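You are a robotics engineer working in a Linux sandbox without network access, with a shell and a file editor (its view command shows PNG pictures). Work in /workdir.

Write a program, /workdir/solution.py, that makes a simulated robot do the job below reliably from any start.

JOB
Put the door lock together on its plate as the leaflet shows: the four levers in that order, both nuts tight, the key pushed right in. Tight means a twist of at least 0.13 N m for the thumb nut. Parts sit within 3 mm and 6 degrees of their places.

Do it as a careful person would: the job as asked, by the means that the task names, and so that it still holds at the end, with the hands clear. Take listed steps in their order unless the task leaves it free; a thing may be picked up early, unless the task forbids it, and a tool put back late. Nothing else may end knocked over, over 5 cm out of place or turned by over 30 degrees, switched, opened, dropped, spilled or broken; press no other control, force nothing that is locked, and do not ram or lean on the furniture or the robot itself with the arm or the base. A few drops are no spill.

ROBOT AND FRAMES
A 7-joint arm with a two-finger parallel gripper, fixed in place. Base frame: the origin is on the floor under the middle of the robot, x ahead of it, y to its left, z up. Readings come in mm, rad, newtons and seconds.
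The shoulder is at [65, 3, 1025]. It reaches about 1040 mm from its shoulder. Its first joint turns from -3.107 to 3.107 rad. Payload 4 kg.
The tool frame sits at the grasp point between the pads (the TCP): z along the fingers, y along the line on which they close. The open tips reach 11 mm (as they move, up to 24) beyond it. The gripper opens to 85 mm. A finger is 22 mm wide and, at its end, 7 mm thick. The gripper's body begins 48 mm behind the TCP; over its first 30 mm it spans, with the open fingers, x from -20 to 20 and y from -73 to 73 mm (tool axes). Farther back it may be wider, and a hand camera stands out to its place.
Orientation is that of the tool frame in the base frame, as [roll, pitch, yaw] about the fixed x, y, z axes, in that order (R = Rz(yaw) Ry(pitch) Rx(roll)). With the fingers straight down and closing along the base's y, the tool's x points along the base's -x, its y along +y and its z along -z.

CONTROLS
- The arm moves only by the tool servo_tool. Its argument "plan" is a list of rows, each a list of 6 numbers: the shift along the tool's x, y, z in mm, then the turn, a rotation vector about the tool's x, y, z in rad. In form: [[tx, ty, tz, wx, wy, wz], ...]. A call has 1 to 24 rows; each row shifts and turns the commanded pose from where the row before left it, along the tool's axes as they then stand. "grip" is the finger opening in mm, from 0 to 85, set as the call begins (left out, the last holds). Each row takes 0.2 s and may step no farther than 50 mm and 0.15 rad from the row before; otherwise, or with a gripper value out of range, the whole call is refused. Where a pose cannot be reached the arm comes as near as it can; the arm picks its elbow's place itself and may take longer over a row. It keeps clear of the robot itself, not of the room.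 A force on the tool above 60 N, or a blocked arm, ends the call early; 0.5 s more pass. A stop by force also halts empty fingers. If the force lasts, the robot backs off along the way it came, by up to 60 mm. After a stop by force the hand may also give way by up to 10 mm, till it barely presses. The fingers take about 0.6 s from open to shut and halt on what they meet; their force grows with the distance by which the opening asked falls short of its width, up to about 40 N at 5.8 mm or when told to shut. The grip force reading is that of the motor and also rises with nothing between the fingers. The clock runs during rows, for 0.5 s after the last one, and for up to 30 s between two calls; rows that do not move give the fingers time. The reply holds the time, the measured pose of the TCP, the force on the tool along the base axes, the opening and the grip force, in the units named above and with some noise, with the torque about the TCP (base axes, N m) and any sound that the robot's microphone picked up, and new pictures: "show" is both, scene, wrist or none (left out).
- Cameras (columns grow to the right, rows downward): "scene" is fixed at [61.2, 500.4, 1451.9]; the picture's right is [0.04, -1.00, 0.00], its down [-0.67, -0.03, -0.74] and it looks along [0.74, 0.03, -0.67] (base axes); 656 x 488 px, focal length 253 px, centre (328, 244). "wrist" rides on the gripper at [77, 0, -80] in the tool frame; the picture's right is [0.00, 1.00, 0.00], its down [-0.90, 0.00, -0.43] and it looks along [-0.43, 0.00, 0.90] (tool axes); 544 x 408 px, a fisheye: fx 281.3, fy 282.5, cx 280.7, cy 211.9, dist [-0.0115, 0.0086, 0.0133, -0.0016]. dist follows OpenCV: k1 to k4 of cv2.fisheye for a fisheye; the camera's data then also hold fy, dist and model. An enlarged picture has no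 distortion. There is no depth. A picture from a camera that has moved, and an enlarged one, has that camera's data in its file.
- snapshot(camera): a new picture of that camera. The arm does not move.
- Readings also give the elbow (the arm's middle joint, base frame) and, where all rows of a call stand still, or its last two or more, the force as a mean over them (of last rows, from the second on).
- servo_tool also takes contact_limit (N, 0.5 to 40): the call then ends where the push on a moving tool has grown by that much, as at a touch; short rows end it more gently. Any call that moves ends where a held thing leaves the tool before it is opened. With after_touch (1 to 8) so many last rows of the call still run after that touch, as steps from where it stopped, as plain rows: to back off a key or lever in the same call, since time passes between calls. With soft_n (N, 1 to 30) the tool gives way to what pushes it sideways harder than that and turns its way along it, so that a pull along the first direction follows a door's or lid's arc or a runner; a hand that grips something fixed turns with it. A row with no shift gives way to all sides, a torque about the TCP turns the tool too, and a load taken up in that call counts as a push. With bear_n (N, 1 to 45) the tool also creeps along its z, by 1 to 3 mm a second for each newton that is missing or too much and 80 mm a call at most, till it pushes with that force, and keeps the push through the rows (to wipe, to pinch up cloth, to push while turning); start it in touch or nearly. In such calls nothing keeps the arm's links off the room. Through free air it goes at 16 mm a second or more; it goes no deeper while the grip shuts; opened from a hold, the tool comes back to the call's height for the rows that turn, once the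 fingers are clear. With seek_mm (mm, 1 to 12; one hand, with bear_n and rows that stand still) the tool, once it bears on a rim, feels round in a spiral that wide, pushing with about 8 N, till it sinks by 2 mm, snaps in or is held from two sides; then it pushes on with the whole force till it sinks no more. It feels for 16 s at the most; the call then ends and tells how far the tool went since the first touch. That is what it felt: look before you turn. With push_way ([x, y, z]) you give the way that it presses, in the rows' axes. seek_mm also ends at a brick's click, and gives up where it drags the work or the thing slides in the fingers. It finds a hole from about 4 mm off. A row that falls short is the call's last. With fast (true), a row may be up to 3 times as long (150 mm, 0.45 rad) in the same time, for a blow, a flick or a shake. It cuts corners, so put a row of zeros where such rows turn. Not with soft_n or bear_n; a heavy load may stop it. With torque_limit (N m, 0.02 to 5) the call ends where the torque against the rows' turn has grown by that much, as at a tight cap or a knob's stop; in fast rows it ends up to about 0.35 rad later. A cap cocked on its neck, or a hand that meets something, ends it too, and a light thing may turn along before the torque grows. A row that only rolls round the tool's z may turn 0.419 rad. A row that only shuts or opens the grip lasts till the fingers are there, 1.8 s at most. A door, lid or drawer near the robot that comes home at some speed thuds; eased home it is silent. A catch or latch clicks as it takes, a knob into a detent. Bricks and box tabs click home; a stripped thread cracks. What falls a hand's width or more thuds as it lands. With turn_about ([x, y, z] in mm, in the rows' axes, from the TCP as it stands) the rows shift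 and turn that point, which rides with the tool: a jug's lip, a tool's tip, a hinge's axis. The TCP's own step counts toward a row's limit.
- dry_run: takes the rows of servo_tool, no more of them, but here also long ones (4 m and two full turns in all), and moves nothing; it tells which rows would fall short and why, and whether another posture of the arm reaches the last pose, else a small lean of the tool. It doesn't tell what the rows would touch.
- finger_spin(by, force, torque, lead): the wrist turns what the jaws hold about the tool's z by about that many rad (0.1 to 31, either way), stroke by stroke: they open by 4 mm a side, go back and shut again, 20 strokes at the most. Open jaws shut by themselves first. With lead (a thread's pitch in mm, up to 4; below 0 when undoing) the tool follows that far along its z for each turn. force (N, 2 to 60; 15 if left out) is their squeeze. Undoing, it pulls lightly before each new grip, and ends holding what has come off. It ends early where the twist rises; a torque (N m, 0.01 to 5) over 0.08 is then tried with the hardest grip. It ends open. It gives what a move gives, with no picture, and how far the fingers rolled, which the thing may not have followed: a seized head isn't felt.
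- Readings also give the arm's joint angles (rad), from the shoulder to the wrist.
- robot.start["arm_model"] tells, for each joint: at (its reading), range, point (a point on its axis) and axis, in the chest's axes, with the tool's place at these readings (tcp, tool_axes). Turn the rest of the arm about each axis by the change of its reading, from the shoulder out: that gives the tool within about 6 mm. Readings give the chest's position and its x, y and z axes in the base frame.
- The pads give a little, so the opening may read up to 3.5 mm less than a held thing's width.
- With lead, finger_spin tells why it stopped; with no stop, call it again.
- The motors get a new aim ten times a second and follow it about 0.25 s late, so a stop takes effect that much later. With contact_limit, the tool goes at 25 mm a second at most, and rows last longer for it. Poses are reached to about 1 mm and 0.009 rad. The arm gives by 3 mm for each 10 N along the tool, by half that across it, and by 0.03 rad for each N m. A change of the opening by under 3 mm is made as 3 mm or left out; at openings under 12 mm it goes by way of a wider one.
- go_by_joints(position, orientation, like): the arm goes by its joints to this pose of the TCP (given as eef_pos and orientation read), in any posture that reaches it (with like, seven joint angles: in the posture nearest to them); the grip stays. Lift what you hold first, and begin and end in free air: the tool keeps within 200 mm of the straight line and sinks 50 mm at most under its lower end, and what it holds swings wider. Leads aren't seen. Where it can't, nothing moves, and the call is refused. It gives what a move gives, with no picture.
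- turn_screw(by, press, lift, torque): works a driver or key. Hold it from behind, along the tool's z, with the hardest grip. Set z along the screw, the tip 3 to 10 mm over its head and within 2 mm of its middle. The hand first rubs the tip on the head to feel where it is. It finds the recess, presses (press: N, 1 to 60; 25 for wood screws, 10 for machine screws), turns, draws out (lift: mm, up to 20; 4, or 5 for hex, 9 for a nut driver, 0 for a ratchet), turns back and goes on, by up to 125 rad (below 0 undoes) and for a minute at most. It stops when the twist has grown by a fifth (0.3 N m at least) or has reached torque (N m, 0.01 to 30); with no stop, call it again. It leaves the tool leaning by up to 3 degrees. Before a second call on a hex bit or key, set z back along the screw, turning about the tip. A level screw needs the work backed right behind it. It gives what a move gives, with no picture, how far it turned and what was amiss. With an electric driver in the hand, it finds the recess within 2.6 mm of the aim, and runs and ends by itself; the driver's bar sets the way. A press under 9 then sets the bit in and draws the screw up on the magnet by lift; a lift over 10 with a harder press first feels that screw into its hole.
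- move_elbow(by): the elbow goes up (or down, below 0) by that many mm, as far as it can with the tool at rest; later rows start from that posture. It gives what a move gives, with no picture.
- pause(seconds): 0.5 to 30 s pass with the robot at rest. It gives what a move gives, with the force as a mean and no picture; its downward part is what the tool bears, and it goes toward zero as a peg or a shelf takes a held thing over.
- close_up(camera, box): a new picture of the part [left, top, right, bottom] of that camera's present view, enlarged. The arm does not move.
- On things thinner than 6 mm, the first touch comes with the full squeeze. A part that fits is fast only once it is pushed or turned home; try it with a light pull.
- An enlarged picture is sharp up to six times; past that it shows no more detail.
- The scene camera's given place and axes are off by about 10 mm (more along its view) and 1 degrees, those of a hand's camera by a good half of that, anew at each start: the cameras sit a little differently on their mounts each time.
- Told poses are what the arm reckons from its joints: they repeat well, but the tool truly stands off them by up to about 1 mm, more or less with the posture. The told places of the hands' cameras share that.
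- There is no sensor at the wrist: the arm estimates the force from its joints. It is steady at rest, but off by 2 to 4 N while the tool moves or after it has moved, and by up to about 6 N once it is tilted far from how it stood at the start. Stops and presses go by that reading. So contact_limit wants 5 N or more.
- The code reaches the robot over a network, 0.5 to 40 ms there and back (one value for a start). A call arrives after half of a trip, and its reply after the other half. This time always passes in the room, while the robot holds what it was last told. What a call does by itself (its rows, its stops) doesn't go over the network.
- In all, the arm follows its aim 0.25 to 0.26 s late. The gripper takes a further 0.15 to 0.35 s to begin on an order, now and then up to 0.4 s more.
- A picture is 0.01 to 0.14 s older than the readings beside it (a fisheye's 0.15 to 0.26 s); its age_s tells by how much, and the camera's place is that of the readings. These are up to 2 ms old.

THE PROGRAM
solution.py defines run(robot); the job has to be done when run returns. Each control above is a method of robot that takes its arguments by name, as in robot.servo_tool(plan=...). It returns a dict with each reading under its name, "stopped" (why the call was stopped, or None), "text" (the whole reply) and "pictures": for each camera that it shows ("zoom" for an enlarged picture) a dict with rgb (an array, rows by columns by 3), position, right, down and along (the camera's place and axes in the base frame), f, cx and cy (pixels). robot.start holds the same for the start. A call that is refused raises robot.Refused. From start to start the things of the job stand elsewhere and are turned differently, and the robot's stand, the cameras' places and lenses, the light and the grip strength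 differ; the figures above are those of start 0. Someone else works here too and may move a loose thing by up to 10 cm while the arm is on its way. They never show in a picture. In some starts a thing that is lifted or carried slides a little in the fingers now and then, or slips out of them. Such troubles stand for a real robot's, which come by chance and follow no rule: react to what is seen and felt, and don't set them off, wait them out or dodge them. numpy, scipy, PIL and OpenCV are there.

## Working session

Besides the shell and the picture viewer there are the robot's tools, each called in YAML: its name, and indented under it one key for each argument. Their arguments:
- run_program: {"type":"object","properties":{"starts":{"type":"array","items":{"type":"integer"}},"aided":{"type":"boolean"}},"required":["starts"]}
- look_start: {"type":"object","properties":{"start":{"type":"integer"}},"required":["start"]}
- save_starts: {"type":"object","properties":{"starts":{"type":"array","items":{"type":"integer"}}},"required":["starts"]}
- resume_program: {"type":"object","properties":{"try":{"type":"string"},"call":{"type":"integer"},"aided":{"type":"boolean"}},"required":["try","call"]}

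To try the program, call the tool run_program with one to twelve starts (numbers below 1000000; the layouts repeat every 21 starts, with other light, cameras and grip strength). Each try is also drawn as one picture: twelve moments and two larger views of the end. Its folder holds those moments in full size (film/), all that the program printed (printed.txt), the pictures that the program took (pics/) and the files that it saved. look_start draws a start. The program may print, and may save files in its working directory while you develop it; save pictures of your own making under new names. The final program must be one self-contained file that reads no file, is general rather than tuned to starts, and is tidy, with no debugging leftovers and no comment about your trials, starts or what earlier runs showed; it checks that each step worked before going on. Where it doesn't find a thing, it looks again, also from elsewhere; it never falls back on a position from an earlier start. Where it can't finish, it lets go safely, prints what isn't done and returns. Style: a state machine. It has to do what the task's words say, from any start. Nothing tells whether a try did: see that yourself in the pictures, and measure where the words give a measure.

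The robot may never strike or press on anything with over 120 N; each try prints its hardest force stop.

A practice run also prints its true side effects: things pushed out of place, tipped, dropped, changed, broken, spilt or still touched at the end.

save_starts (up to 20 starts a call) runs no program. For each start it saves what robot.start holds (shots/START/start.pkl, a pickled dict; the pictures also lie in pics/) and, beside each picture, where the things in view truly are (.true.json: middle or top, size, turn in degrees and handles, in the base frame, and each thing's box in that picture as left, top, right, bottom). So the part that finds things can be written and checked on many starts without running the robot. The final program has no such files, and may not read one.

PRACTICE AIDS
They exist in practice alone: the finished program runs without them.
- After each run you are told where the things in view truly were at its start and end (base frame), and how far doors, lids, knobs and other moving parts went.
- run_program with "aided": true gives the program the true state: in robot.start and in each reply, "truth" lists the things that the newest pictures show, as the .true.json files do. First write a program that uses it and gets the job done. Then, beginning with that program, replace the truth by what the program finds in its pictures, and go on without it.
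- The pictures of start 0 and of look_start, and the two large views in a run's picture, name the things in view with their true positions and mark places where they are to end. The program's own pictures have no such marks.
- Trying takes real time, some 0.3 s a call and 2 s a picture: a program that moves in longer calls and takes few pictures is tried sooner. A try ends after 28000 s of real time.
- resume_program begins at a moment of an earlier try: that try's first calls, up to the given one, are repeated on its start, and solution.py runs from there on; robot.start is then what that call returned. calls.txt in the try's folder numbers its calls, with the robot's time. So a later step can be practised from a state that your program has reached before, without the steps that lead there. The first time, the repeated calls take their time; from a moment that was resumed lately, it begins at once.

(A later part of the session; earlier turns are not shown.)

```bash
cd /workdir && cat src/c_vision.py src/d_parts.py
```

```text
# -------------------------------------------------------------------------------------------- seeing

class Picture:
    """A picture of the hand camera, with the tool's pose and the fingers' opening at that moment."""

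    def __init__(self, data, tool, opening, mount):
        self.data, self.tool, self.opening, self.mount = data, tool, opening, mount
        self.rgb = np.ascontiguousarray(data['rgb'])
        self.size = np.array(self.rgb.shape[1::-1])
        self.image = cv2.GaussianBlur(np.sqrt(self.rgb.astype(np.float32) * 255), (0, 0), 0.8)
        self.hand = (fingers(opening).grown(0.8) + WRIST.part(slice(0, 1))).at(tool)

    @property
    def camera(self):
        return self.tool @ self.mount

    def project(self, points, camera=None):
        """Pixels of points in the base frame."""
        camera = self.camera if camera is None else camera
        local = (points - camera[:3, 3]) @ camera[:3, :3]
        data = self.data
        if data.get('model') == 'fisheye':
            radius = np.maximum(np.hypot(local[..., 0], local[..., 1]), 1e-9)
            angle = np.minimum(np.arctan2(radius, local[..., 2]), 1.6)
            scale = angle * np.polyval(np.r_[np.array(data['dist'])[::-1], 1], angle ** 2) / radius
        else:
            scale = 1 / np.maximum(local[..., 2], 1.0)
        return local[..., :2] * scale[..., None] * (data['f'], data.get('fy', data['f'])) + (data['cx'], data['cy'])

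    def inside(self, pixels, border=3):
        within = ((pixels > border) & (pixels < self.size - 1 - border)).all(-1)
        if self.data.get('model') == 'fisheye':
            within &= np.linalg.norm(pixels - (self.data['cx'], self.data['cy']), axis=-1) < 1.05 * self.data['f']
        return within

    def shows(self, points, blockers=Boxes()):
        return self.inside(self.project(points)) & ~(self.hand + blockers).hide(self.camera[:3, 3], points)

    def pixels_per_mm(self, point):
        return self.data['f'] / np.linalg.norm(point - self.camera[:3, 3])

    def edges_of(self, shape, pose, blockers):
        """The shape's edges that should show here, in the shape's own frame."""
        eye = carry(inverse(pose), self.camera[:3, 3])
        points, tangents, outward, outline = shape.edges(eye)
        shown = self.shows(carry(pose, points), blockers) & ~shape.solid.grown(-0.7).hide(eye, points + 0.5 * outward)
        return points[shown], tangents[shown], outward[shown], outline[shown]

    def normals(self, points, tangents):
        pixels = self.project(points)
        way = unit(self.project(points + 0.1 * tangents) - pixels)
        return pixels, np.stack([-way[..., 1], way[..., 0]], -1)

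    def nearest_edges(self, pixels, normals, span):
        """How far along each normal the clearest edge lies, and whether there is one."""
        steps = np.arange(-span - 1, span + 1.01, 0.5)
        profile = sample(self.image, pixels[:, None] + steps[:, None] * normals[:, None])
        slope = np.linalg.norm(profile[:, 2:] - profile[:, :-2], axis=2)
        peaks = (slope[:, 1:-1] >= slope[:, :-2]) & (slope[:, 1:-1] >= slope[:, 2:])
        best = (peaks * np.sqrt(slope[:, 1:-1]) * (1 - 0.6 * (steps[2:-2] / (span + 1)) ** 2)).argmax(1)
        rows = np.arange(len(pixels))
        before, peak, after = (slope[rows, best + k] for k in range(3))
        offset = steps[best + 2] + 0.25 * np.clip((before - after) / np.minimum(before - 2 * peak + after, -1e-6), -2, 2)
        return offset, peaks[rows, best] & (peak > 3.0)

    def edge_maps(self, zoom):
        """How clearly an edge across each of eight directions shows near each pixel of a smaller copy."""
        image = cv2.resize(self.image, None, fx=zoom, fy=zoom, interpolation=cv2.INTER_AREA)
        dx, dy = cv2.Sobel(image, -1, 1, 0, scale=0.125), cv2.Sobel(image, -1, 0, 1, scale=0.125)
        xx, xy, yy = (dx * dx).sum(2), (dx * dy).sum(2), (dy * dy).sum(2)
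        maps = []
        for angle in np.arange(8) * np.pi / 8:
            c, s = np.cos(angle), np.sin(angle)
            power = np.maximum(c * c * xx + 2 * c * s * xy + s * s * yy, 0).astype(np.float32)
            clear = power / (power + 16) * (power / (xx + yy + 1e-6)) ** 3
            maps.append(cv2.GaussianBlur(cv2.dilate(clear, np.ones((2, 2), np.uint8)), (0, 0), 0.8))
        return np.array(maps)

    def search(self, shape, poses, radius, blockers=Boxes()):
        """Slides each pose over its level plane to where the picture's edges suit it best; gives (score, pose) for each."""
        zoom = min(1.0, 1.3 / self.pixels_per_mm(poses[0][:3, 3]))
        reach = int(np.ceil(radius * 1.3))
        maps = np.pad(self.edge_maps(zoom), ((0, 0), (reach, reach + 1), (reach, reach + 1)))
        windows = np.lib.stride_tricks.sliding_window_view(maps, (2 * reach + 1,) * 2, axis=(1, 2))
        found = []
        for pose in poses:
            points, tangents, _, outline = self.edges_of(shape, pose, blockers)
            if outline.sum() < 12:
                found.append((0.0, pose))
                continue
            pixels, normals = self.normals(carry(pose, points[outline]), tangents[outline] @ pose[:3, :3].T)
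            way = np.round(np.arctan2(normals[:, 1], normals[:, 0]) * 8 / np.pi).astype(int) % 8
            columns, rows = np.round((pixels + 0.5) * zoom).astype(int).T
            scores = windows[way, rows, columns].mean(0)
            best = np.array(np.unravel_index(scores.argmax(), scores.shape))[::-1] - reach
            middle = carry(pose, points.mean(0))
            slopes = (self.project(middle + np.eye(3)[:2]) - self.project(middle)) * zoom
            found.append((float(scores.max()), shift(*np.linalg.solve(slopes.T, best)) @ pose))
        return found


def best_of(scored):
    return max(scored, key=lambda item: item[0])


def sample(image, pixels):
    pixels = pixels.astype(np.float32)
    return cv2.remap(image, pixels[..., 0], pixels[..., 1], cv2.INTER_LINEAR, borderMode=cv2.BORDER_REPLICATE)


def fit_edges(shape, pictures, poses_at, prior, spans, blockers=Boxes(), start=None):
    """Moves a shape until its edges lie on those of the pictures.

    poses_at(x) gives the shape's pose for each picture and the camera's mount, for unknowns x that are expected
    within prior of zero.  Returns x and the share of the shape's outline that was found in place, with a little
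    more for its inner edges.
    """
    x, share = np.zeros(len(prior)) if start is None else start, 0.0
    for span in spans:
        poses, mount = poses_at(x)
        matches, weight, outlines = [], [], []
        for index, (picture, pose) in enumerate(zip(pictures, poses)):
            picture.mount = mount
            points, tangents, _, outline = picture.edges_of(shape, pose, blockers)
            if len(points):
                scale = picture.pixels_per_mm(pose[:3, 3])
                pixels, normals = picture.normals(carry(pose, points), tangents @ pose[:3, :3].T)
                offset, found = picture.nearest_edges(pixels, normals, max(1.5, span * scale))
                matches.append((index, points, pixels + offset[:, None] * normals, normals / scale))
                weight.extend(found * np.where(outline, 1.0, 0.5))
                outlines.extend(outline)
        if sum(outlines) < 20:
            return x, 0.0

        def misses(x):
            poses, mount = poses_at(x)
            return np.concatenate([((pictures[i].project(carry(poses[i], points), pictures[i].tool @ mount) - targets)
                                    * normals).sum(1) for i, points, targets, normals in matches])

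        weight, miss, step = np.array(weight), misses(x), np.zeros(len(x))
        slopes = np.stack([(misses(x + nudge) - miss) / 1e-3 for nudge in np.diag(prior * 1e-3)], 1)
        for _ in range(6):
            trust = weight / (1 + ((miss + slopes @ step) / max(0.12, span / 4)) ** 2) / 0.6 ** 2
            step = -np.linalg.solve(slopes.T @ (slopes * trust[:, None]) + np.eye(len(x)),
                                    slopes.T @ (miss * trust) + x / prior)
        x = x + step * prior
        placed, outlines = (np.abs(miss + slopes @ step) < max(0.3, span / 2)) & (weight > 0), np.array(outlines)
        share = placed[outlines].mean() + 0.15 * placed[~outlines].sum() / max((~outlines).sum(), 15)
    return x, share


def fit_pose(shape, pictures, pose, prior, spans=(2.5, 2.0, 1.5, 1.0, 0.6, 0.5), blockers=Boxes(), pivot=None, start=None):
    """The shape's pose near the given one, and how well it fits.

    prior holds the expected errors in mm and degrees, in the pivot's axes or else in the shape's own.  As the arm's
    told pose is a little off in each posture, every further picture may be shifted slightly against the first.
    """
    mount, pivot = pictures[0].mount, pose @ shift(*shape.points.mean(0)) if pivot is None else pivot
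    prior = np.r_[prior[:3], np.radians(prior[3:]), np.full(3 * len(pictures) - 3, 0.4)]

    def poses_at(x):
        first = pivot @ twist(x[:6]) @ inverse(pivot) @ pose
        return [first] + [shift(*offset) @ first for offset in x[6:].reshape(-1, 3)], mount

    x, share = fit_edges(shape, pictures, poses_at, prior, spans, blockers, start)
    return poses_at(x)[0][0], share


def fit_held(shape, picture, pose, pinch, blockers):
    """The pose of a part that may have sunk in the fingers or swung about the pinch, as (share, pose)."""
    def doubt(slide):
        return np.abs(slide) @ (0.03, 0.02, 0.01, 0, 0.2, 0)

    slides = [np.r_[0, aside, sink, 0, np.radians(angle), 0] for aside, sink, angle in
              itertools.product((0, 3, -3), (0, 3, -3, 6, 9, 12), (0, 5, -5, 10, -10, 16, -16, 23, -23, 31, -31, 40, -40))]
    best = 0.0, pose
    for slide in sorted(slides, key=doubt):
        if best[0] > 1.08 - doubt(slide):
            break
        fit, share = fit_pose(shape, [picture], pose, (2.5, 1, 5, 1, 15, 1), blockers=blockers, pivot=pinch, start=slide)
        best = best_of([best, (share - doubt(untwist(inverse(pinch) @ fit @ inverse(pose) @ pinch)), fit)])
    return best


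class TopView:
    """A picture laid flat on a level plane: frame is the plane's pose, area its x and y ranges."""

    def __init__(self, picture, frame, area, scale, blockers=Boxes()):
        self.frame, self.area, self.scale, self.eye = frame, area, scale, picture.camera[:3, 3]
        x, y = np.meshgrid(np.arange(area[0], area[1], 1 / scale), np.arange(area[2], area[3], 1 / scale))
        points = carry(frame, np.stack([x, y, 0 * x], -1))
        self.rgb = sample(picture.rgb, picture.project(points)).astype(np.float32)
        sparse = points[::4, ::4]
        shown = picture.shows(sparse.reshape(-1, 3), blockers + picture.hand.grown(1.5)).reshape(sparse.shape[:2])
        self.valid = np.repeat(np.repeat(shown, 4, 0), 4, 1)[:x.shape[0], :x.shape[1]].astype(np.float32)

    def stamp(self, outlines, degrees, size, grow=0.0):
        """A mask of the first outline less the others, turned about its origin."""
        masks = []
        for outline in outlines:
            points = np.asarray(outline) @ turn('z', degrees)[:2, :2].T * self.scale + size
            masks.append(cv2.fillPoly(np.zeros((2 * size + 1,) * 2, np.uint8), [np.round(points * 16).astype(np.int32)], 1, shift=4))
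        mask = masks[0] * (sum(masks[1:]) == 0)
        disc = cv2.getStructuringElement(cv2.MORPH_ELLIPSE, (2 * int(round(abs(grow) * self.scale)) + 1,) * 2)
        return (cv2.dilate if grow > 0 else cv2.erode)(mask.astype(np.uint8), disc).astype(np.float32)

    def mean_under(self, values, mask):
        """The mean of the values under the mask at each place, and the share of the mask that is in view."""
        seen = cv2.filter2D(self.valid, -1, mask, borderType=cv2.BORDER_CONSTANT)
        total = cv2.filter2D(values * self.valid, -1, mask, borderType=cv2.BORDER_CONSTANT)
        return total / np.maximum(seen, 1), seen / mask.sum()

    def peaks(self, scores, angles, least, apart, most):
        """The best places of a score map, as (score, pose)."""
        found, scores = [], scores.copy()
        while len(found) < most and scores.max() > least:
            row, column = np.unravel_index(scores.argmax(), scores.shape)
            place = shift(self.area[0] + column / self.scale, self.area[2] + row / self.scale)
            found.append((float(scores[row, column]), self.frame @ place @ turn('z', angles[row, column])))
            cv2.circle(scores, (int(column), int(row)), int(apart * self.scale), -1, -1)
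        return found


def plate_candidates(picture, height):
    """Places where a grey rectangle of the plate's size lies within a wooden frame, the likeliest first."""
    view = TopView(picture, shift(z=height), (-500, 950, -950, 950), 0.4)
    grey = np.clip(np.log((view.rgb[..., 2] + 4) / (view.rgb[..., 0] + 4)), -1, 0.4)
    steel, board = [rounded(-64, 64, 34, 1)], [rounded(-82, 82, 50, 1), rounded(-67, 67, 37, 1)]
    scores, angles = np.full(grey.shape, -1, np.float32), np.zeros(grey.shape)
    for degrees in range(0, 180, 6):
        score, seen = 0, 1
        for sign, mask in ((1, view.stamp(steel, degrees, 42, -3)), (-1, view.stamp(board, degrees, 42))):
            mean, share = view.mean_under(grey, mask)
            score = score + sign * mean - np.sqrt(np.maximum(view.mean_under(grey ** 2, mask)[0] - mean ** 2, 0))
            seen = np.minimum(seen, share)
        better = (score > scores) & (seen > 0.6)
        scores[better], angles[better] = score[better], degrees
    return view.peaks(scores, angles, 0.15, 80, 3)


def tint(rgb):
    """Red against green, blue against green, and brightness, as logarithms."""
    red, green, blue = np.moveaxis(np.log(rgb + 4.0), -1, 0)
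    return np.stack([red - green, blue - green, green], -1)


def part_candidates(picture, lock, kinds):
    """Places that have a kind's colour, against the bench's wood, in the kind's outline: (score, kind, pose)."""
    level, eye = 12, carry(inverse(lock), picture.camera[:3, 3])
    bench = eye[:2, None] + (np.array(BENCH_TOP) - eye[:2, None]) * (1 - level / (eye[2] - BENCH))
    view = TopView(picture, raised(lock, BENCH + level), bench.ravel(), 0.5)
    if not view.valid.any():
        return []
    tints = tint(view.rgb)
    tints -= np.median(tints[view.valid > 0], 0)
    found = []
    for kind in kinds:
        likeness = (view.valid / (1 + (((tints - kind.tint) / kind.spread) ** 2).sum(2) ** 2)).astype(np.float32)
        scores, angles = np.zeros(likeness.shape, np.float32), np.zeros(likeness.shape)
        size = int((np.abs(kind.outline).max() + 22) * view.scale)
        for degrees in [0] if kind.is_round else range(0, 180, 10):
            inner = view.stamp([kind.outline], degrees, size, -2)
            outer = view.stamp([kind.outline], degrees, size, 14) - view.stamp([kind.outline], degrees, size, 6)
            score = cv2.filter2D(likeness, -1, inner / inner.sum() - outer / outer.sum(), borderType=cv2.BORDER_CONSTANT)
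            angles[score > scores] = degrees
            scores = np.maximum(score, scores)
        peaks = view.peaks(scores, angles, 0.25, np.abs(kind.outline).max() + 10, 8 if kind.is_round else 3)
        found += [(score, kind, pose) for score, pose in peaks]
    return found


def locate(kind, pictures, guesses, radius, blockers, prior=(3, 3, 3, 12, 8, 4)):
    """The pose near one of the guesses that suits the pictures best, as (share, pose)."""
    searches = [picture.search(kind.shape, guesses, radius, blockers) for picture in pictures]
    fits = []
    tried = []
    for found in sorted(zip(*searches), key=lambda found: -sum(score for score, _ in found)):
        pose = found[0][1]
        if len(tried) == 6 or any(np.linalg.norm(untwist(inverse(other) @ pose)[3:]) < 0.14 for other in tried):
            continue
        tried.append(pose)
        middle = carry(pose, kind.middle)
        normal, target = 1e-3 * np.eye(3), 1e-3 * middle
        for picture, (_, seen) in zip(pictures, found):
            ray = unit(carry(seen, kind.middle) - picture.camera[:3, 3])
            across = np.eye(3) - np.outer(ray, ray)
            normal, target = normal + across, target + across @ picture.camera[:3, 3]
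        pose = shift(*(np.linalg.solve(normal, target) - middle)) @ pose
        pose, share = fit_pose(kind.shape, pictures, pose, prior, blockers=blockers)
        fits.append((share - 0.08 * (pose[2, 2] < 0.7), pose))
    return best_of(fits)


# ----------------------------------------------------------------------------------------- the parts

Grasp = collections.namedtuple('Grasp', 'cost pose width')
Step = collections.namedtuple('Step', 'name kind seat hover lifts')
TILTS = (0, 10, -10, 20, -20, 30, -30, 40, -40, 50, -50)
EVERY_WAY = range(0, 360, 15)


def pinches(cost, centre, width, side, yaws, lowest, tilts=TILTS, offsets=(0,)):
    """Grasps whose pads close on a point of a part, in the part's frame; the more they cover, the less they cost.

    side holds half the length, the bottom and the top of the face that the part offers to a pad, yaws the ways
    that the tool may face with their costs, and lowest the heights that the fingertips may reach down to.
    """
    across, back = np.meshgrid(np.arange(-10.75, 11, 0.5), np.arange(0.25, 36, 0.5))
    pad = np.c_[across.ravel(), np.zeros(across.size), finger_reach(width) - back.ravel()]
    sure = (np.abs(across.ravel()) < 10) & (back.ravel() > 0.5)
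    grasps = []
    for tilt, (rank, low), offset in itertools.product(tilts, enumerate(lowest), offsets):
        pose = turn('y', tilt) @ DOWN
        x, _, z = carry(pose, pad).T
        rise = low + 0.3 - z.min()
        level = (z + rise > side[1]) & (z + rise < side[2])
        pose[:3, 3] = offset - x[level].mean(), 0, rise
        area = (level & sure & (np.abs(x + pose[0, 3]) < side[0])).sum() / 4
        grasps += [Grasp(cost + extra + abs(tilt) / 10 + rank / 2 + abs(offset) / 6 + 50 / area,
                         shift(*centre) @ turn('z', yaw) @ pose, width) for yaw, extra in yaws if area > 3]
    return grasps


class Kind:
    """A sort of part: how it looks, how it may lie and how it may be taken.

    tint is its colour against the bench's, outline its rough shape from above, and rests holds the turns
    in which it may lie, the usual one first.
    """

    def __init__(self, name, shape, tint, spread, outline, grasps, rests=(np.eye(4),), is_round=False):
        self.name, self.shape, self.tint, self.spread, self.outline = name, shape, tint, spread, outline
        self.grasps = sorted(grasps, key=lambda grasp: grasp.cost)
        self.rests, self.is_round = rests, is_round
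        self.slides = not is_round and name != 'key'
        corners = shape.boxes.corners()
        self.middle = (corners.min(0) + corners.max(0)) / 2

    def guesses(self, place, yaw, floor):
        """Poses in which the part may lie over this place."""
        poses = []
        for index, rest in enumerate(self.rests):
            yaws = yaw + np.add.outer((0, 180), (0, -5, 5, -10, 10)).ravel()
            for angle in (range(0, 360, 15) if index else [yaw]) if self.is_round else yaws:
                pose = shift(*place[:2]) @ turn('z', angle) @ rest @ shift(*-self.middle)
                poses.append(raised(pose, floor - self.shape.boxes.at(pose).corners()[:, 2].min()))
        return poses


class Thing:
    """A part and where it is."""

    def __init__(self, kind, pose, share=1.0):
        self.kind, self.pose, self.share = kind, pose, share

    @property
    def boxes(self):
        return self.kind.shape.boxes.at(self.pose)

    @property
    def middle(self):
        return carry(self.pose, self.kind.middle)


def lever(name, belly, gate, tint, spread):
    both, ends, depths = ((0, 0), (180, 0)), ((90, 0), (-90, 0)), (-2, -1.2, -0.5, 0.3)
    grasps = []
    for cost, place in ((0, 34), (1, 29), (1, 39), (2, 24), (2, 44), (3, 8), (4, 3), (3, 59), (4, 62)):
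        bulge = belly * (20 < place < 48)
        grasps += pinches(cost, (place, -bulge / 2), 21 + bulge, (8, 0, 3), both, depths, TILTS[:7])
    grasps += pinches(3, (27.5, 0), 75, (4, 0, 3), ends, (-4, -2.8, -1.7, -0.6, -0.1), range(-40, 41, 5), (0, 2, -2, 4, -4))
    return Kind(name, lever_shape(belly, gate), tint, spread, rounded(-37, 37, 11, 3), grasps,
                [turn(*lean) for lean in (('x', 0), ('x', 27), ('x', -27), ('y', 10), ('y', -10), ('x', 180))])


def bolt():
    both, ends = ((180, 0), (0, 1.5)), ((90, 0), (-90, 0))
    grasps = pinches(2, (90, 0), 36, (10, 5, 13), ends, (5, 7), TILTS[:7], (0, 6, -6))
    for cost, place, top in ((0, 64, 4), (0.5, 72, 13), (1, 84, 13), (1.5, 98, 13), (3, 45, 4)):
        grasps += pinches(cost, (place, 0), 20.8, (10, 0, top), both, (0.7, -0.5) if top == 4 else (1.5, 4), TILTS[:7])
    return Kind('bolt', bolt_shape(), (-0.14, 0.34, 0.25), (0.15, 0.16, 0.8), rounded(-60, 60, 10.5, 1), grasps)


def cover():
    grasps = [grasp for x in (0, 15, -15, 30, -30)
              for grasp in pinches(abs(x) / 12, (x, 0), 58, (20, 0, 25), ((0, 0), (180, 0)), (6, 13), TILTS)]
    return Kind('cover', cover_shape(), (-0.72, 0.1, -0.65), (0.25, 0.25, 0.7), rounded(-57, 57, 29, 3), grasps)


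def sleeve():
    grasps = pinches(0, (0, 0), 14, (3, 0, 22), [(yaw, 0) for yaw in EVERY_WAY], (7, 3, 12))
    return Kind('sleeve', sleeve_shape(), (0.04, -0.5, -0.1), (0.09, 0.28, 1.2), circle(0, 0, 8), grasps,
                (np.eye(4), turn('y', 90)), True)


def nut():
    grasps = pinches(0, (0, 0), 19, (3, 0, 13.5), [(yaw, 0) for yaw in EVERY_WAY], (2.5, 5))
    return Kind('nut', nut_shape(), (0.03, -0.4, 0.15), (0.09, 0.22, 1.0), circle(0, 0, 10), grasps,
                (np.eye(4), turn('y', 90)), True)


def key():
    grasps = pinches(0, (0, 0), 3.4, (10, 43, 67), ((0, 0), (180, 0)), (46,), TILTS[:7])
    grasps += pinches(3, (0, 0), 26, (2, 50, 58), ((90, 0), (-90, 0)), (46, 42))
    return Kind('key', key_shape(), (-0.14, 0.34, 0.2), (0.15, 0.2, 0.9), circle(0, 0, 7), grasps)


BOLT, COVER, SLEEVE, NUT, KEY = bolt(), cover(), sleeve(), nut(), key()
LEVERS = (lever('brass lever', 2, 45.1, (0.03, -0.4, 0.05), (0.08, 0.17, 0.7)),
          lever('blued lever', 5, 45.7, (-0.52, 0.85, -0.45), (0.25, 0.3, 0.9)),
          lever('copper lever', 4, 46.3, (0.48, -0.4, -0.5), (0.17, 0.25, 0.8)),
          lever('black lever', 3, 46.9, (-0.15, 0.35, -1.0), (0.15, 0.2, 0.5)))
KINDS = (BOLT, COVER) + LEVERS + (NUT, SLEEVE, KEY)
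SIDES = ('left', 'right')
STEPS = ([Step('bolt', BOLT, shift(*PINS[0][:2]), 27, (0.5, 7))]
         + [Step(kind.name, kind, shift(*PINS[0][:2], height), 27 - height, (1, 16.5 - height))
            for height, kind in zip((4, 7, 10, 13), LEVERS)]
         + [Step(side + ' sleeve', SLEEVE, shift(*stud), 41, (1, 8)) for side, stud in zip(SIDES, STUDS)]
         + [Step('cover', COVER, shift(), 41, (0.3, 3))]
         + [Step(side + ' nut', NUT, shift(*stud, 25), 16, (3, 4)) for side, stud in zip(SIDES, STUDS)]
         + [Step('key', KEY, shift(*BUSH, 1.5), 31, (2, 3))])
```

```bash
cd /workdir && cat src/e_arm.py src/f_bench.py
```

```text
# ------------------------------------------------------------------------------------------- the arm

STILL = [0.0] * 6
CAMERA_PLACE = (77.0, 0.0, -80.5)


class Trouble(Exception):
    """A step did not go as planned."""


def camera_of(data):
    pose = shift(*data['position'])
    pose[:3, :3] = Rotation.from_matrix(np.c_[data['right'], data['down'], data['along']]).as_matrix()
    return pose


class Arm:
    """Moves the tool, takes pictures, and knows which poses the arm reaches with its elbow up."""

    def __init__(self, robot):
        self.robot, self.lens, self.offset = robot, robot.start['pictures']['wrist'], np.zeros(3)
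        self.note(robot.start)
        self.told_mount = self.mount = inverse(self.pose) @ camera_of(self.lens)
        self.told_mount[:3, 3] = CAMERA_PLACE
        model = robot.start['arm_model']
        points = np.array(model['point']) + robot.start['chest position']
        self.shoulder = np.r_[points[0, :2], points[1, 2]]
        self.upper, self.fore = np.linalg.norm(points[3] - points[1]), np.linalg.norm(points[5] - points[3])
        self.hand = np.linalg.norm(np.array(model['tcp']) + robot.start['chest position'] - points[5])
        self.limits = np.array(model['range'])

    def rest(self):
        """The arm lags behind its aim and pictures behind the readings, so it has to have stood still for a moment."""
        if not self.rested:
            self.note(self.robot.pause(seconds=1.0))
            self.rested = True

    def note(self, reply):
        self.reply, self.rested = reply, False
        self.pose = shift(*(reply['eef_pos'] + self.offset))
        self.pose[:3, :3] = Rotation.from_euler('xyz', reply['orientation']).as_matrix()
        self.opening = float(np.clip(reply['grip_width'], 0, 85))
        return reply

    def joints_for(self, pose, spare=0.1):
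        """Joint angles with the elbow up, or None where they don't leave this much to spare."""
        wrist = pose[:3, 3] - self.hand * pose[:3, 2] - self.shoulder
        distance = np.linalg.norm(wrist)
        bend = (distance ** 2 - self.upper ** 2 - self.fore ** 2) / (2 * self.upper * self.fore)
        if not np.cos(self.limits[3, 1] - 0.05 - spare) < bend < np.cos(0.28 + spare):
            return None
        elbow, base = np.arccos(bend), np.arctan2(wrist[1], wrist[0])
        lean = np.arccos(wrist[2] / distance) - np.arctan2(self.fore * np.sin(elbow), self.upper + self.fore * bend)
        rest = (turn('y', -np.degrees(lean + elbow)) @ turn('z', -np.degrees(base)) @ pose @ turn('z', 180))[:3, :3]
        joints = np.array([base, lean, 0, elbow, -np.arctan2(rest[1, 2], rest[0, 2]), np.arccos(np.clip(rest[2, 2], -1, 1)),
                           -np.arctan2(rest[2, 1], -rest[2, 0])])
        within = (np.abs(joints) < self.limits[:, 1] - spare)[[0, 1, 5]].all()
        return joints if within and joints[5] * np.cos(joints[4]) > -0.15 - (0.1 - spare) else None

    def at_ease(self, pose):
        """Whether the arm reaches the pose with its wrist well bent."""
        joints = self.joints_for(pose)
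        return joints is not None and joints[5] * np.cos(joints[4]) > 0.15

    def contorted(self):
        joints = self.reply['joint angles']
        return joints[1] < 0 or abs(joints[2]) > 1.1 or self.at_ease(self.pose) and (joints[5] < 0 or abs(joints[4]) > 2.2)

    def bearing(self, point):
        return np.degrees(np.arctan2(*(point - self.shoulder)[1::-1]))

    def turn_to(self, goal):
        """By how many degrees the tool has to swivel to get to this pose, the way round that its last joint allows."""
        joints = self.reply['joint angles']
        sides = [self.bearing(pose[:3, 3] - self.hand * pose[:3, 2]) for pose in (self.pose, goal)]
        wound = sides[0] + np.degrees(joints[6] + joints[4] * np.cos(joints[5]))
        return sides[1] + wrap(swivel(goal) - sides[1]) - wound - wrap(swivel(self.pose) - wound)

    def follow(self, poses, **options):
        """Runs through the poses and comes to rest; says whether something stopped the arm."""
        rows = [untwist(inverse(a) @ b).tolist() for a, b in zip([self.pose] + poses, poses)]
        rows += [] if 'contact_limit' in options else [STILL] * 6
        for first in range(0, len(rows), 24):
            if self.note(self.robot.servo_tool(plan=rows[first:first + 24], **options))['stopped']:
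                return True
        self.rested = 'contact_limit' not in options
        return False

    def move(self, goal, step=20.0, **options):
        self.rest()
        return self.follow(line(self.pose, goal, step), **options)

    def settle(self, goal):
        """Takes out what is left between the tool and its goal."""
        for _ in range(4):
            self.rest()
            error = untwist(inverse(self.pose) @ goal)
            if np.linalg.norm(error / (0.35, 0.35, 0.6, 0.007, 0.007, 0.007)) < 1:
                return
            if self.move(goal):
                raise Trouble('the arm was stopped')

    def grip(self, opening):
        self.note(self.robot.servo_tool(plan=[STILL] * 6, grip=float(opening)))
        self.rested = True

    def lookout(self, bearing):
        """A pose in free air from which the camera looks out at this bearing."""
        return shift(*self.shoulder) @ turn('z', bearing) @ shift(340, 0, 20) @ turn('y', -40) @ DOWN

    def unwind(self):
        """Goes by the joints into the usual posture, at a lookout close by."""
        for side, ahead in itertools.product((0, 25, -25), (0, 60)):
            goal = self.lookout(self.bearing(self.pose[:3, 3]) + side) @ shift(z=ahead)
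            angles = Rotation.from_matrix(goal[:3, :3]).as_euler('xyz')
            with contextlib.suppress(self.robot.Refused):
                self.note(self.robot.go_by_joints(position=goal[:3, 3].tolist(), orientation=angles.tolist(),
                                                  like=self.joints_for(goal).tolist()))
                return

    def raise_elbow(self):
        if abs(self.reply['joint angles'][2]) > 0.3:
            self.note(self.robot.move_elbow(by=120))

    def picture(self, data):
        """Takes in a picture, and brings the tool's told place into line with the camera's."""
        tool = camera_of(data) @ inverse(self.told_mount)
        error = (tool - self.pose)[:3, 3]
        self.offset, self.pose = self.offset + error, shift(*error) @ self.pose
        return Picture(data, tool, self.opening, self.mount)

    def snapshot(self):
        self.rest()
        return self.picture(self.robot.snapshot(camera='wrist')['pictures']['wrist'])

    def close_up(self, points):
        """An enlarged picture of the room that these points span."""
        self.rest()
        lens = Picture(self.lens, self.pose, self.opening, self.mount)
        pixels = np.clip(lens.project(points), 0, lens.size)
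        half = min(max(np.ptp(pixels, axis=0).max() / 2 + 4, lens.size[0] / 12), 165)
        middle = (pixels.min(0) + pixels.max(0)) / 2
        box = np.r_[np.clip(middle - half, 0, lens.size - 40), np.clip(middle + half, 40, lens.size)]
        return self.picture(self.robot.close_up(camera='wrist', box=[int(side) for side in box])['pictures']['zoom'])


# ----------------------------------------------------------------------- moving and looking at the bench

SIGHTS = ((0.3, 0.05), (-0.3, 0.5), (-0.3, 0.05), (0.3, 0.5), (0.0, 0.75), (0.6, 0.3), (-0.6, 0.3), (0.0, -0.3))
GOOD_FIT = 0.55


class Bench:
    """What is known of the bench, and how to move over it and look at it."""

    def __init__(self, arm):
        self.arm = arm
        self.lock, self.fixed = None, Boxes()
        self.loose, self.built, self.carried = [], [], None

    def settle_on(self, lock):
        self.lock, self.fixed = lock, (furniture() + PLATE.boxes).at(lock)

    def obstacles(self, without=None):
        return sum((thing.boxes for thing in self.loose + self.built if thing is not without), self.fixed)

    def blockers(self, without=None):
        return self.obstacles(without).grown(-1.5)

    def body(self):
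        """All that moves with the tool, in the tool's frame."""
        return fingers(self.arm.opening) + WRIST + (self.carried.boxes if self.carried else Boxes())

    def clearance(self, pose, body, obstacles, spare=0.1):
        return -np.inf if self.arm.joints_for(pose, spare) is None else body.at(pose).gap(obstacles)

    def route(self, goal, step, margin=8.0):
        """The poses along the shortest of a few ways that keep clear of everything, also of parts that were moved."""
        arm, start, body, obstacles = self.arm, self.arm.pose, self.body(), self.obstacles()
        ends = [(pose, body.at(pose).gap(obstacles) - 0.5) for pose in (start, goal)]
        strays = Boxes.of((*BENCH_TOP[0], *BENCH_TOP[1], BENCH, BENCH + 22)).at(self.lock)
        way_round = arm.turn_to(goal)

        def clear(poses, obstacles, growth):
            return all(self.clearance(pose, body, obstacles, 0.0)
                       >= min([margin] + [least + growth * np.linalg.norm(pose[:3, 3] - end[:3, 3]) for end, least in ends])
                       for pose in poses[::-1])

        def exits(end):
            home = unit((arm.shoulder - end[:3, 3]) * (1, 1, 0))
            poses = [end] + [raised(end, height) for height in (20, 40, 65, 95, 130)]
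            poses += [end @ shift(z=-back) for back in (30, 60, 100, 150)]
            poses += [shift(*(home * back)) @ raised(end, height) for back, height in ((60, 30), (100, 80), (150, 150))]
            return [pose for pose in poses if clear(line(end, pose, 12), obstacles, 0)]

        ways = [[start, a, b, goal] for a, b in itertools.product(exits(start), exits(goal))]
        ways.sort(key=lambda way: np.linalg.norm(np.diff([pose[:3, 3] for pose in way], axis=0), axis=1).sum())
        for _, a, b, _ in ways:
            if clear(line(a, b, 12, way_round), obstacles + strays, 0.3):
                return line(start, a, step) * (a is not start) + line(a, b, step, way_round) + line(b, goal, step) * (b is not goal)
        raise Trouble('there is no free way')

    def travel(self, goal):
        arm, step = self.arm, 18 if self.carried else 30
        arm.raise_elbow()
        arm.rest()
        if arm.contorted():
            note('UNWIND', arm.reply['joint angles'])
            arm.follow(self.route(shift(*(arm.lookout(arm.bearing(arm.pose[:3, 3])) - arm.pose)[:3, 3]) @ arm.pose, step))
            arm.unwind()
            arm.rest()
        if arm.follow(self.route(goal, step)):
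            raise Trouble('the arm was stopped on its way')
        if np.linalg.norm(arm.pose[:3, 3] - goal[:3, 3]) > 6:
            raise Trouble('the arm fell short')

    def viewpoint(self, target, sight, distance, yaws=None):
        """A tool pose from which the camera sees the target along this sight, which is given in the lock's frame."""
        arm, body, obstacles = self.arm, self.body(), self.obstacles()
        sight = self.lock[:3, :3] @ unit(np.r_[sight, -1.0])
        present = heading(arm.pose) - heading(self.lock)
        yaws = yaws or sorted(range(0, 360, 30), key=lambda yaw: abs(wrap(yaw - present)))
        for share, yaw in itertools.product((0, 0.5, 1, 1.5), yaws):
            pose = (twist(share * untwist(swing(-UP, sight))) @ turn('z', heading(self.lock)) @ turn('x', 12 * share ** 2)
                    @ turn('z', yaw) @ DOWN)
            pose[:3, 3] = target - distance * sight - pose[:3, :3] @ arm.mount[:3, 3]
            x, y, z = sight @ pose[:3, :3]
            if -0.1 < -x / z < 0.5 and abs(y / z) < 0.5 and arm.at_ease(pose) and self.clearance(pose, body, obstacles) > 15:
                return pose
        return None

    def scan(self):
        """Looks round from where the arm stands and brings the list of loose parts up to date."""
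        picture = self.arm.snapshot()
        kinds = [kind for kind in KINDS if self.wanted(kind)]
        candidates = sorted(part_candidates(picture, self.lock, kinds), key=lambda item: (item[1].is_round, -item[0]))
        for thing in list(self.loose):
            shows = any(kind is thing.kind and np.linalg.norm((pose[:3, 3] - thing.middle)[:2]) < 14 for _, kind, pose in candidates)
            if not shows and self.in_plain_view(picture, thing) and self.look_at(thing)[0] < GOOD_FIT:
                self.loose.remove(thing)
        for _, kind, pose in candidates:
            spot = Boxes.of((-2, 2, -2, 2, -12, 12)).at(pose)
            known = [thing for thing in self.loose + self.built if thing.share > 0.75]
            if (angle_between(pose[:3, 3] - picture.camera[:3, 3], -UP) < 36
                    and sum(thing.kind is kind and thing in self.loose for thing in known) < self.wanted(kind)
                    and all(spot.gap(thing.boxes) > 2 for thing in known)):
                self.examine(kind, kind.guesses(pose[:3, 3], heading(pose), self.lock[2, 3] + BENCH + (5 if kind in LEVERS else 1)))

    def in_plain_view(self, picture, thing):
        corners = thing.boxes.grown(2).corners()
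        corners = corners[corners[:, 2] > thing.middle[2]]
        return (picture.shows(corners, self.blockers(thing)).all()
                and angle_between(thing.middle - picture.camera[:3, 3], -UP) < 32)

    def look_at(self, thing):
        """How well, and in which pose, a part shows close to where it is thought to be."""
        picture = self.arm.close_up(thing.boxes.grown(10).corners())
        share, pose = locate(thing.kind, [picture], [thing.pose], 4, self.blockers(thing), (1.5, 1.5, 0.2, 0.3, 0.3, 1))
        note('last look', share, untwist(inverse(thing.pose) @ pose))
        keep('last', thing.kind, [picture], pose)
        return share, pose

    def wanted(self, kind):
        """How many parts of this kind should lie about."""
        return sum(step.kind is kind for step in STEPS[len(self.built) + bool(self.carried):])

    def things(self, kind):
        return [thing for thing in self.loose if thing.kind is kind]

    def examine(self, kind, guesses):
        """Takes a close look at a place and notes the part if it is there."""
        picture = self.arm.close_up(Thing(kind, guesses[0]).boxes.grown(18).corners())
        share, pose = locate(kind, [picture], guesses, 14, self.blockers())
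        thing = Thing(kind, pose, share)
        note('examine', kind.name, share, self.show(pose), truth(kind, pose))
        keep('examine', kind, [picture], pose)
        rivals = [other for other in self.loose + self.built if thing.boxes.grown(-1.2).gap(other.boxes.grown(-1.2)) < 0
                  or other.kind is kind and np.linalg.norm(other.middle - thing.middle) < 10]
        if share > GOOD_FIT and all(other.share < share for other in rivals):
            self.loose = [other for other in self.loose if other not in rivals] + [thing]
            if len(self.things(kind)) > self.wanted(kind):
                self.loose.remove(min(self.things(kind), key=lambda other: other.share))

    def show(self, pose):
        local = inverse(self.lock) @ pose
        return np.r_[local[:3, 3], Rotation.from_matrix(local[:3, :3]).as_euler('xyz', degrees=True)].round(1)

    def measure(self, thing, guesses):
        """Finds a part's exact pose from two sides; says whether it is there."""
        kind, pictures, used = thing.kind, [], []
        outline = carry(thing.pose, kind.shape.points)
        for sight in SIGHTS:
            if len(used) == 2 or any(np.hypot(*np.subtract(sight, other)) < 0.44 for other in used):
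                continue
            pose = self.viewpoint(thing.middle, sight, 200)
            if pose is None or self.blockers(thing).hide((pose @ self.arm.mount)[:3, 3], outline).mean() > 0.6:
                continue
            self.travel(pose)
            pictures.append(self.arm.close_up(thing.boxes.grown(12).corners()))
            used.append(sight)
        if not pictures:
            raise Trouble(f'the {kind.name} cannot be looked at')
        share, pose = locate(kind, pictures, [thing.pose] + guesses, 12, self.blockers(thing))
        note('measure', kind.name, share, self.show(pose), used, truth(kind, pose))
        keep('measure', kind, pictures, pose)
        if share > GOOD_FIT:
            thing.pose, thing.share = self.grounded(kind, pose), share
        return share > GOOD_FIT

    def grounded(self, kind, pose):
        """The pose made exact where the part lies flat on the bench."""
        level = self.lock[2, 3] + BENCH
        if angle_between(pose[:3, 2], UP) < (6 if kind.is_round else 2.5):
            middle = carry(pose, kind.middle)
            if abs(middle[2] - kind.middle[2] - level) < 1.3:
                return shift(*middle[:2], level + kind.middle[2]) @ turn('z', heading(pose)) @ shift(*-kind.middle)
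        return pose
```

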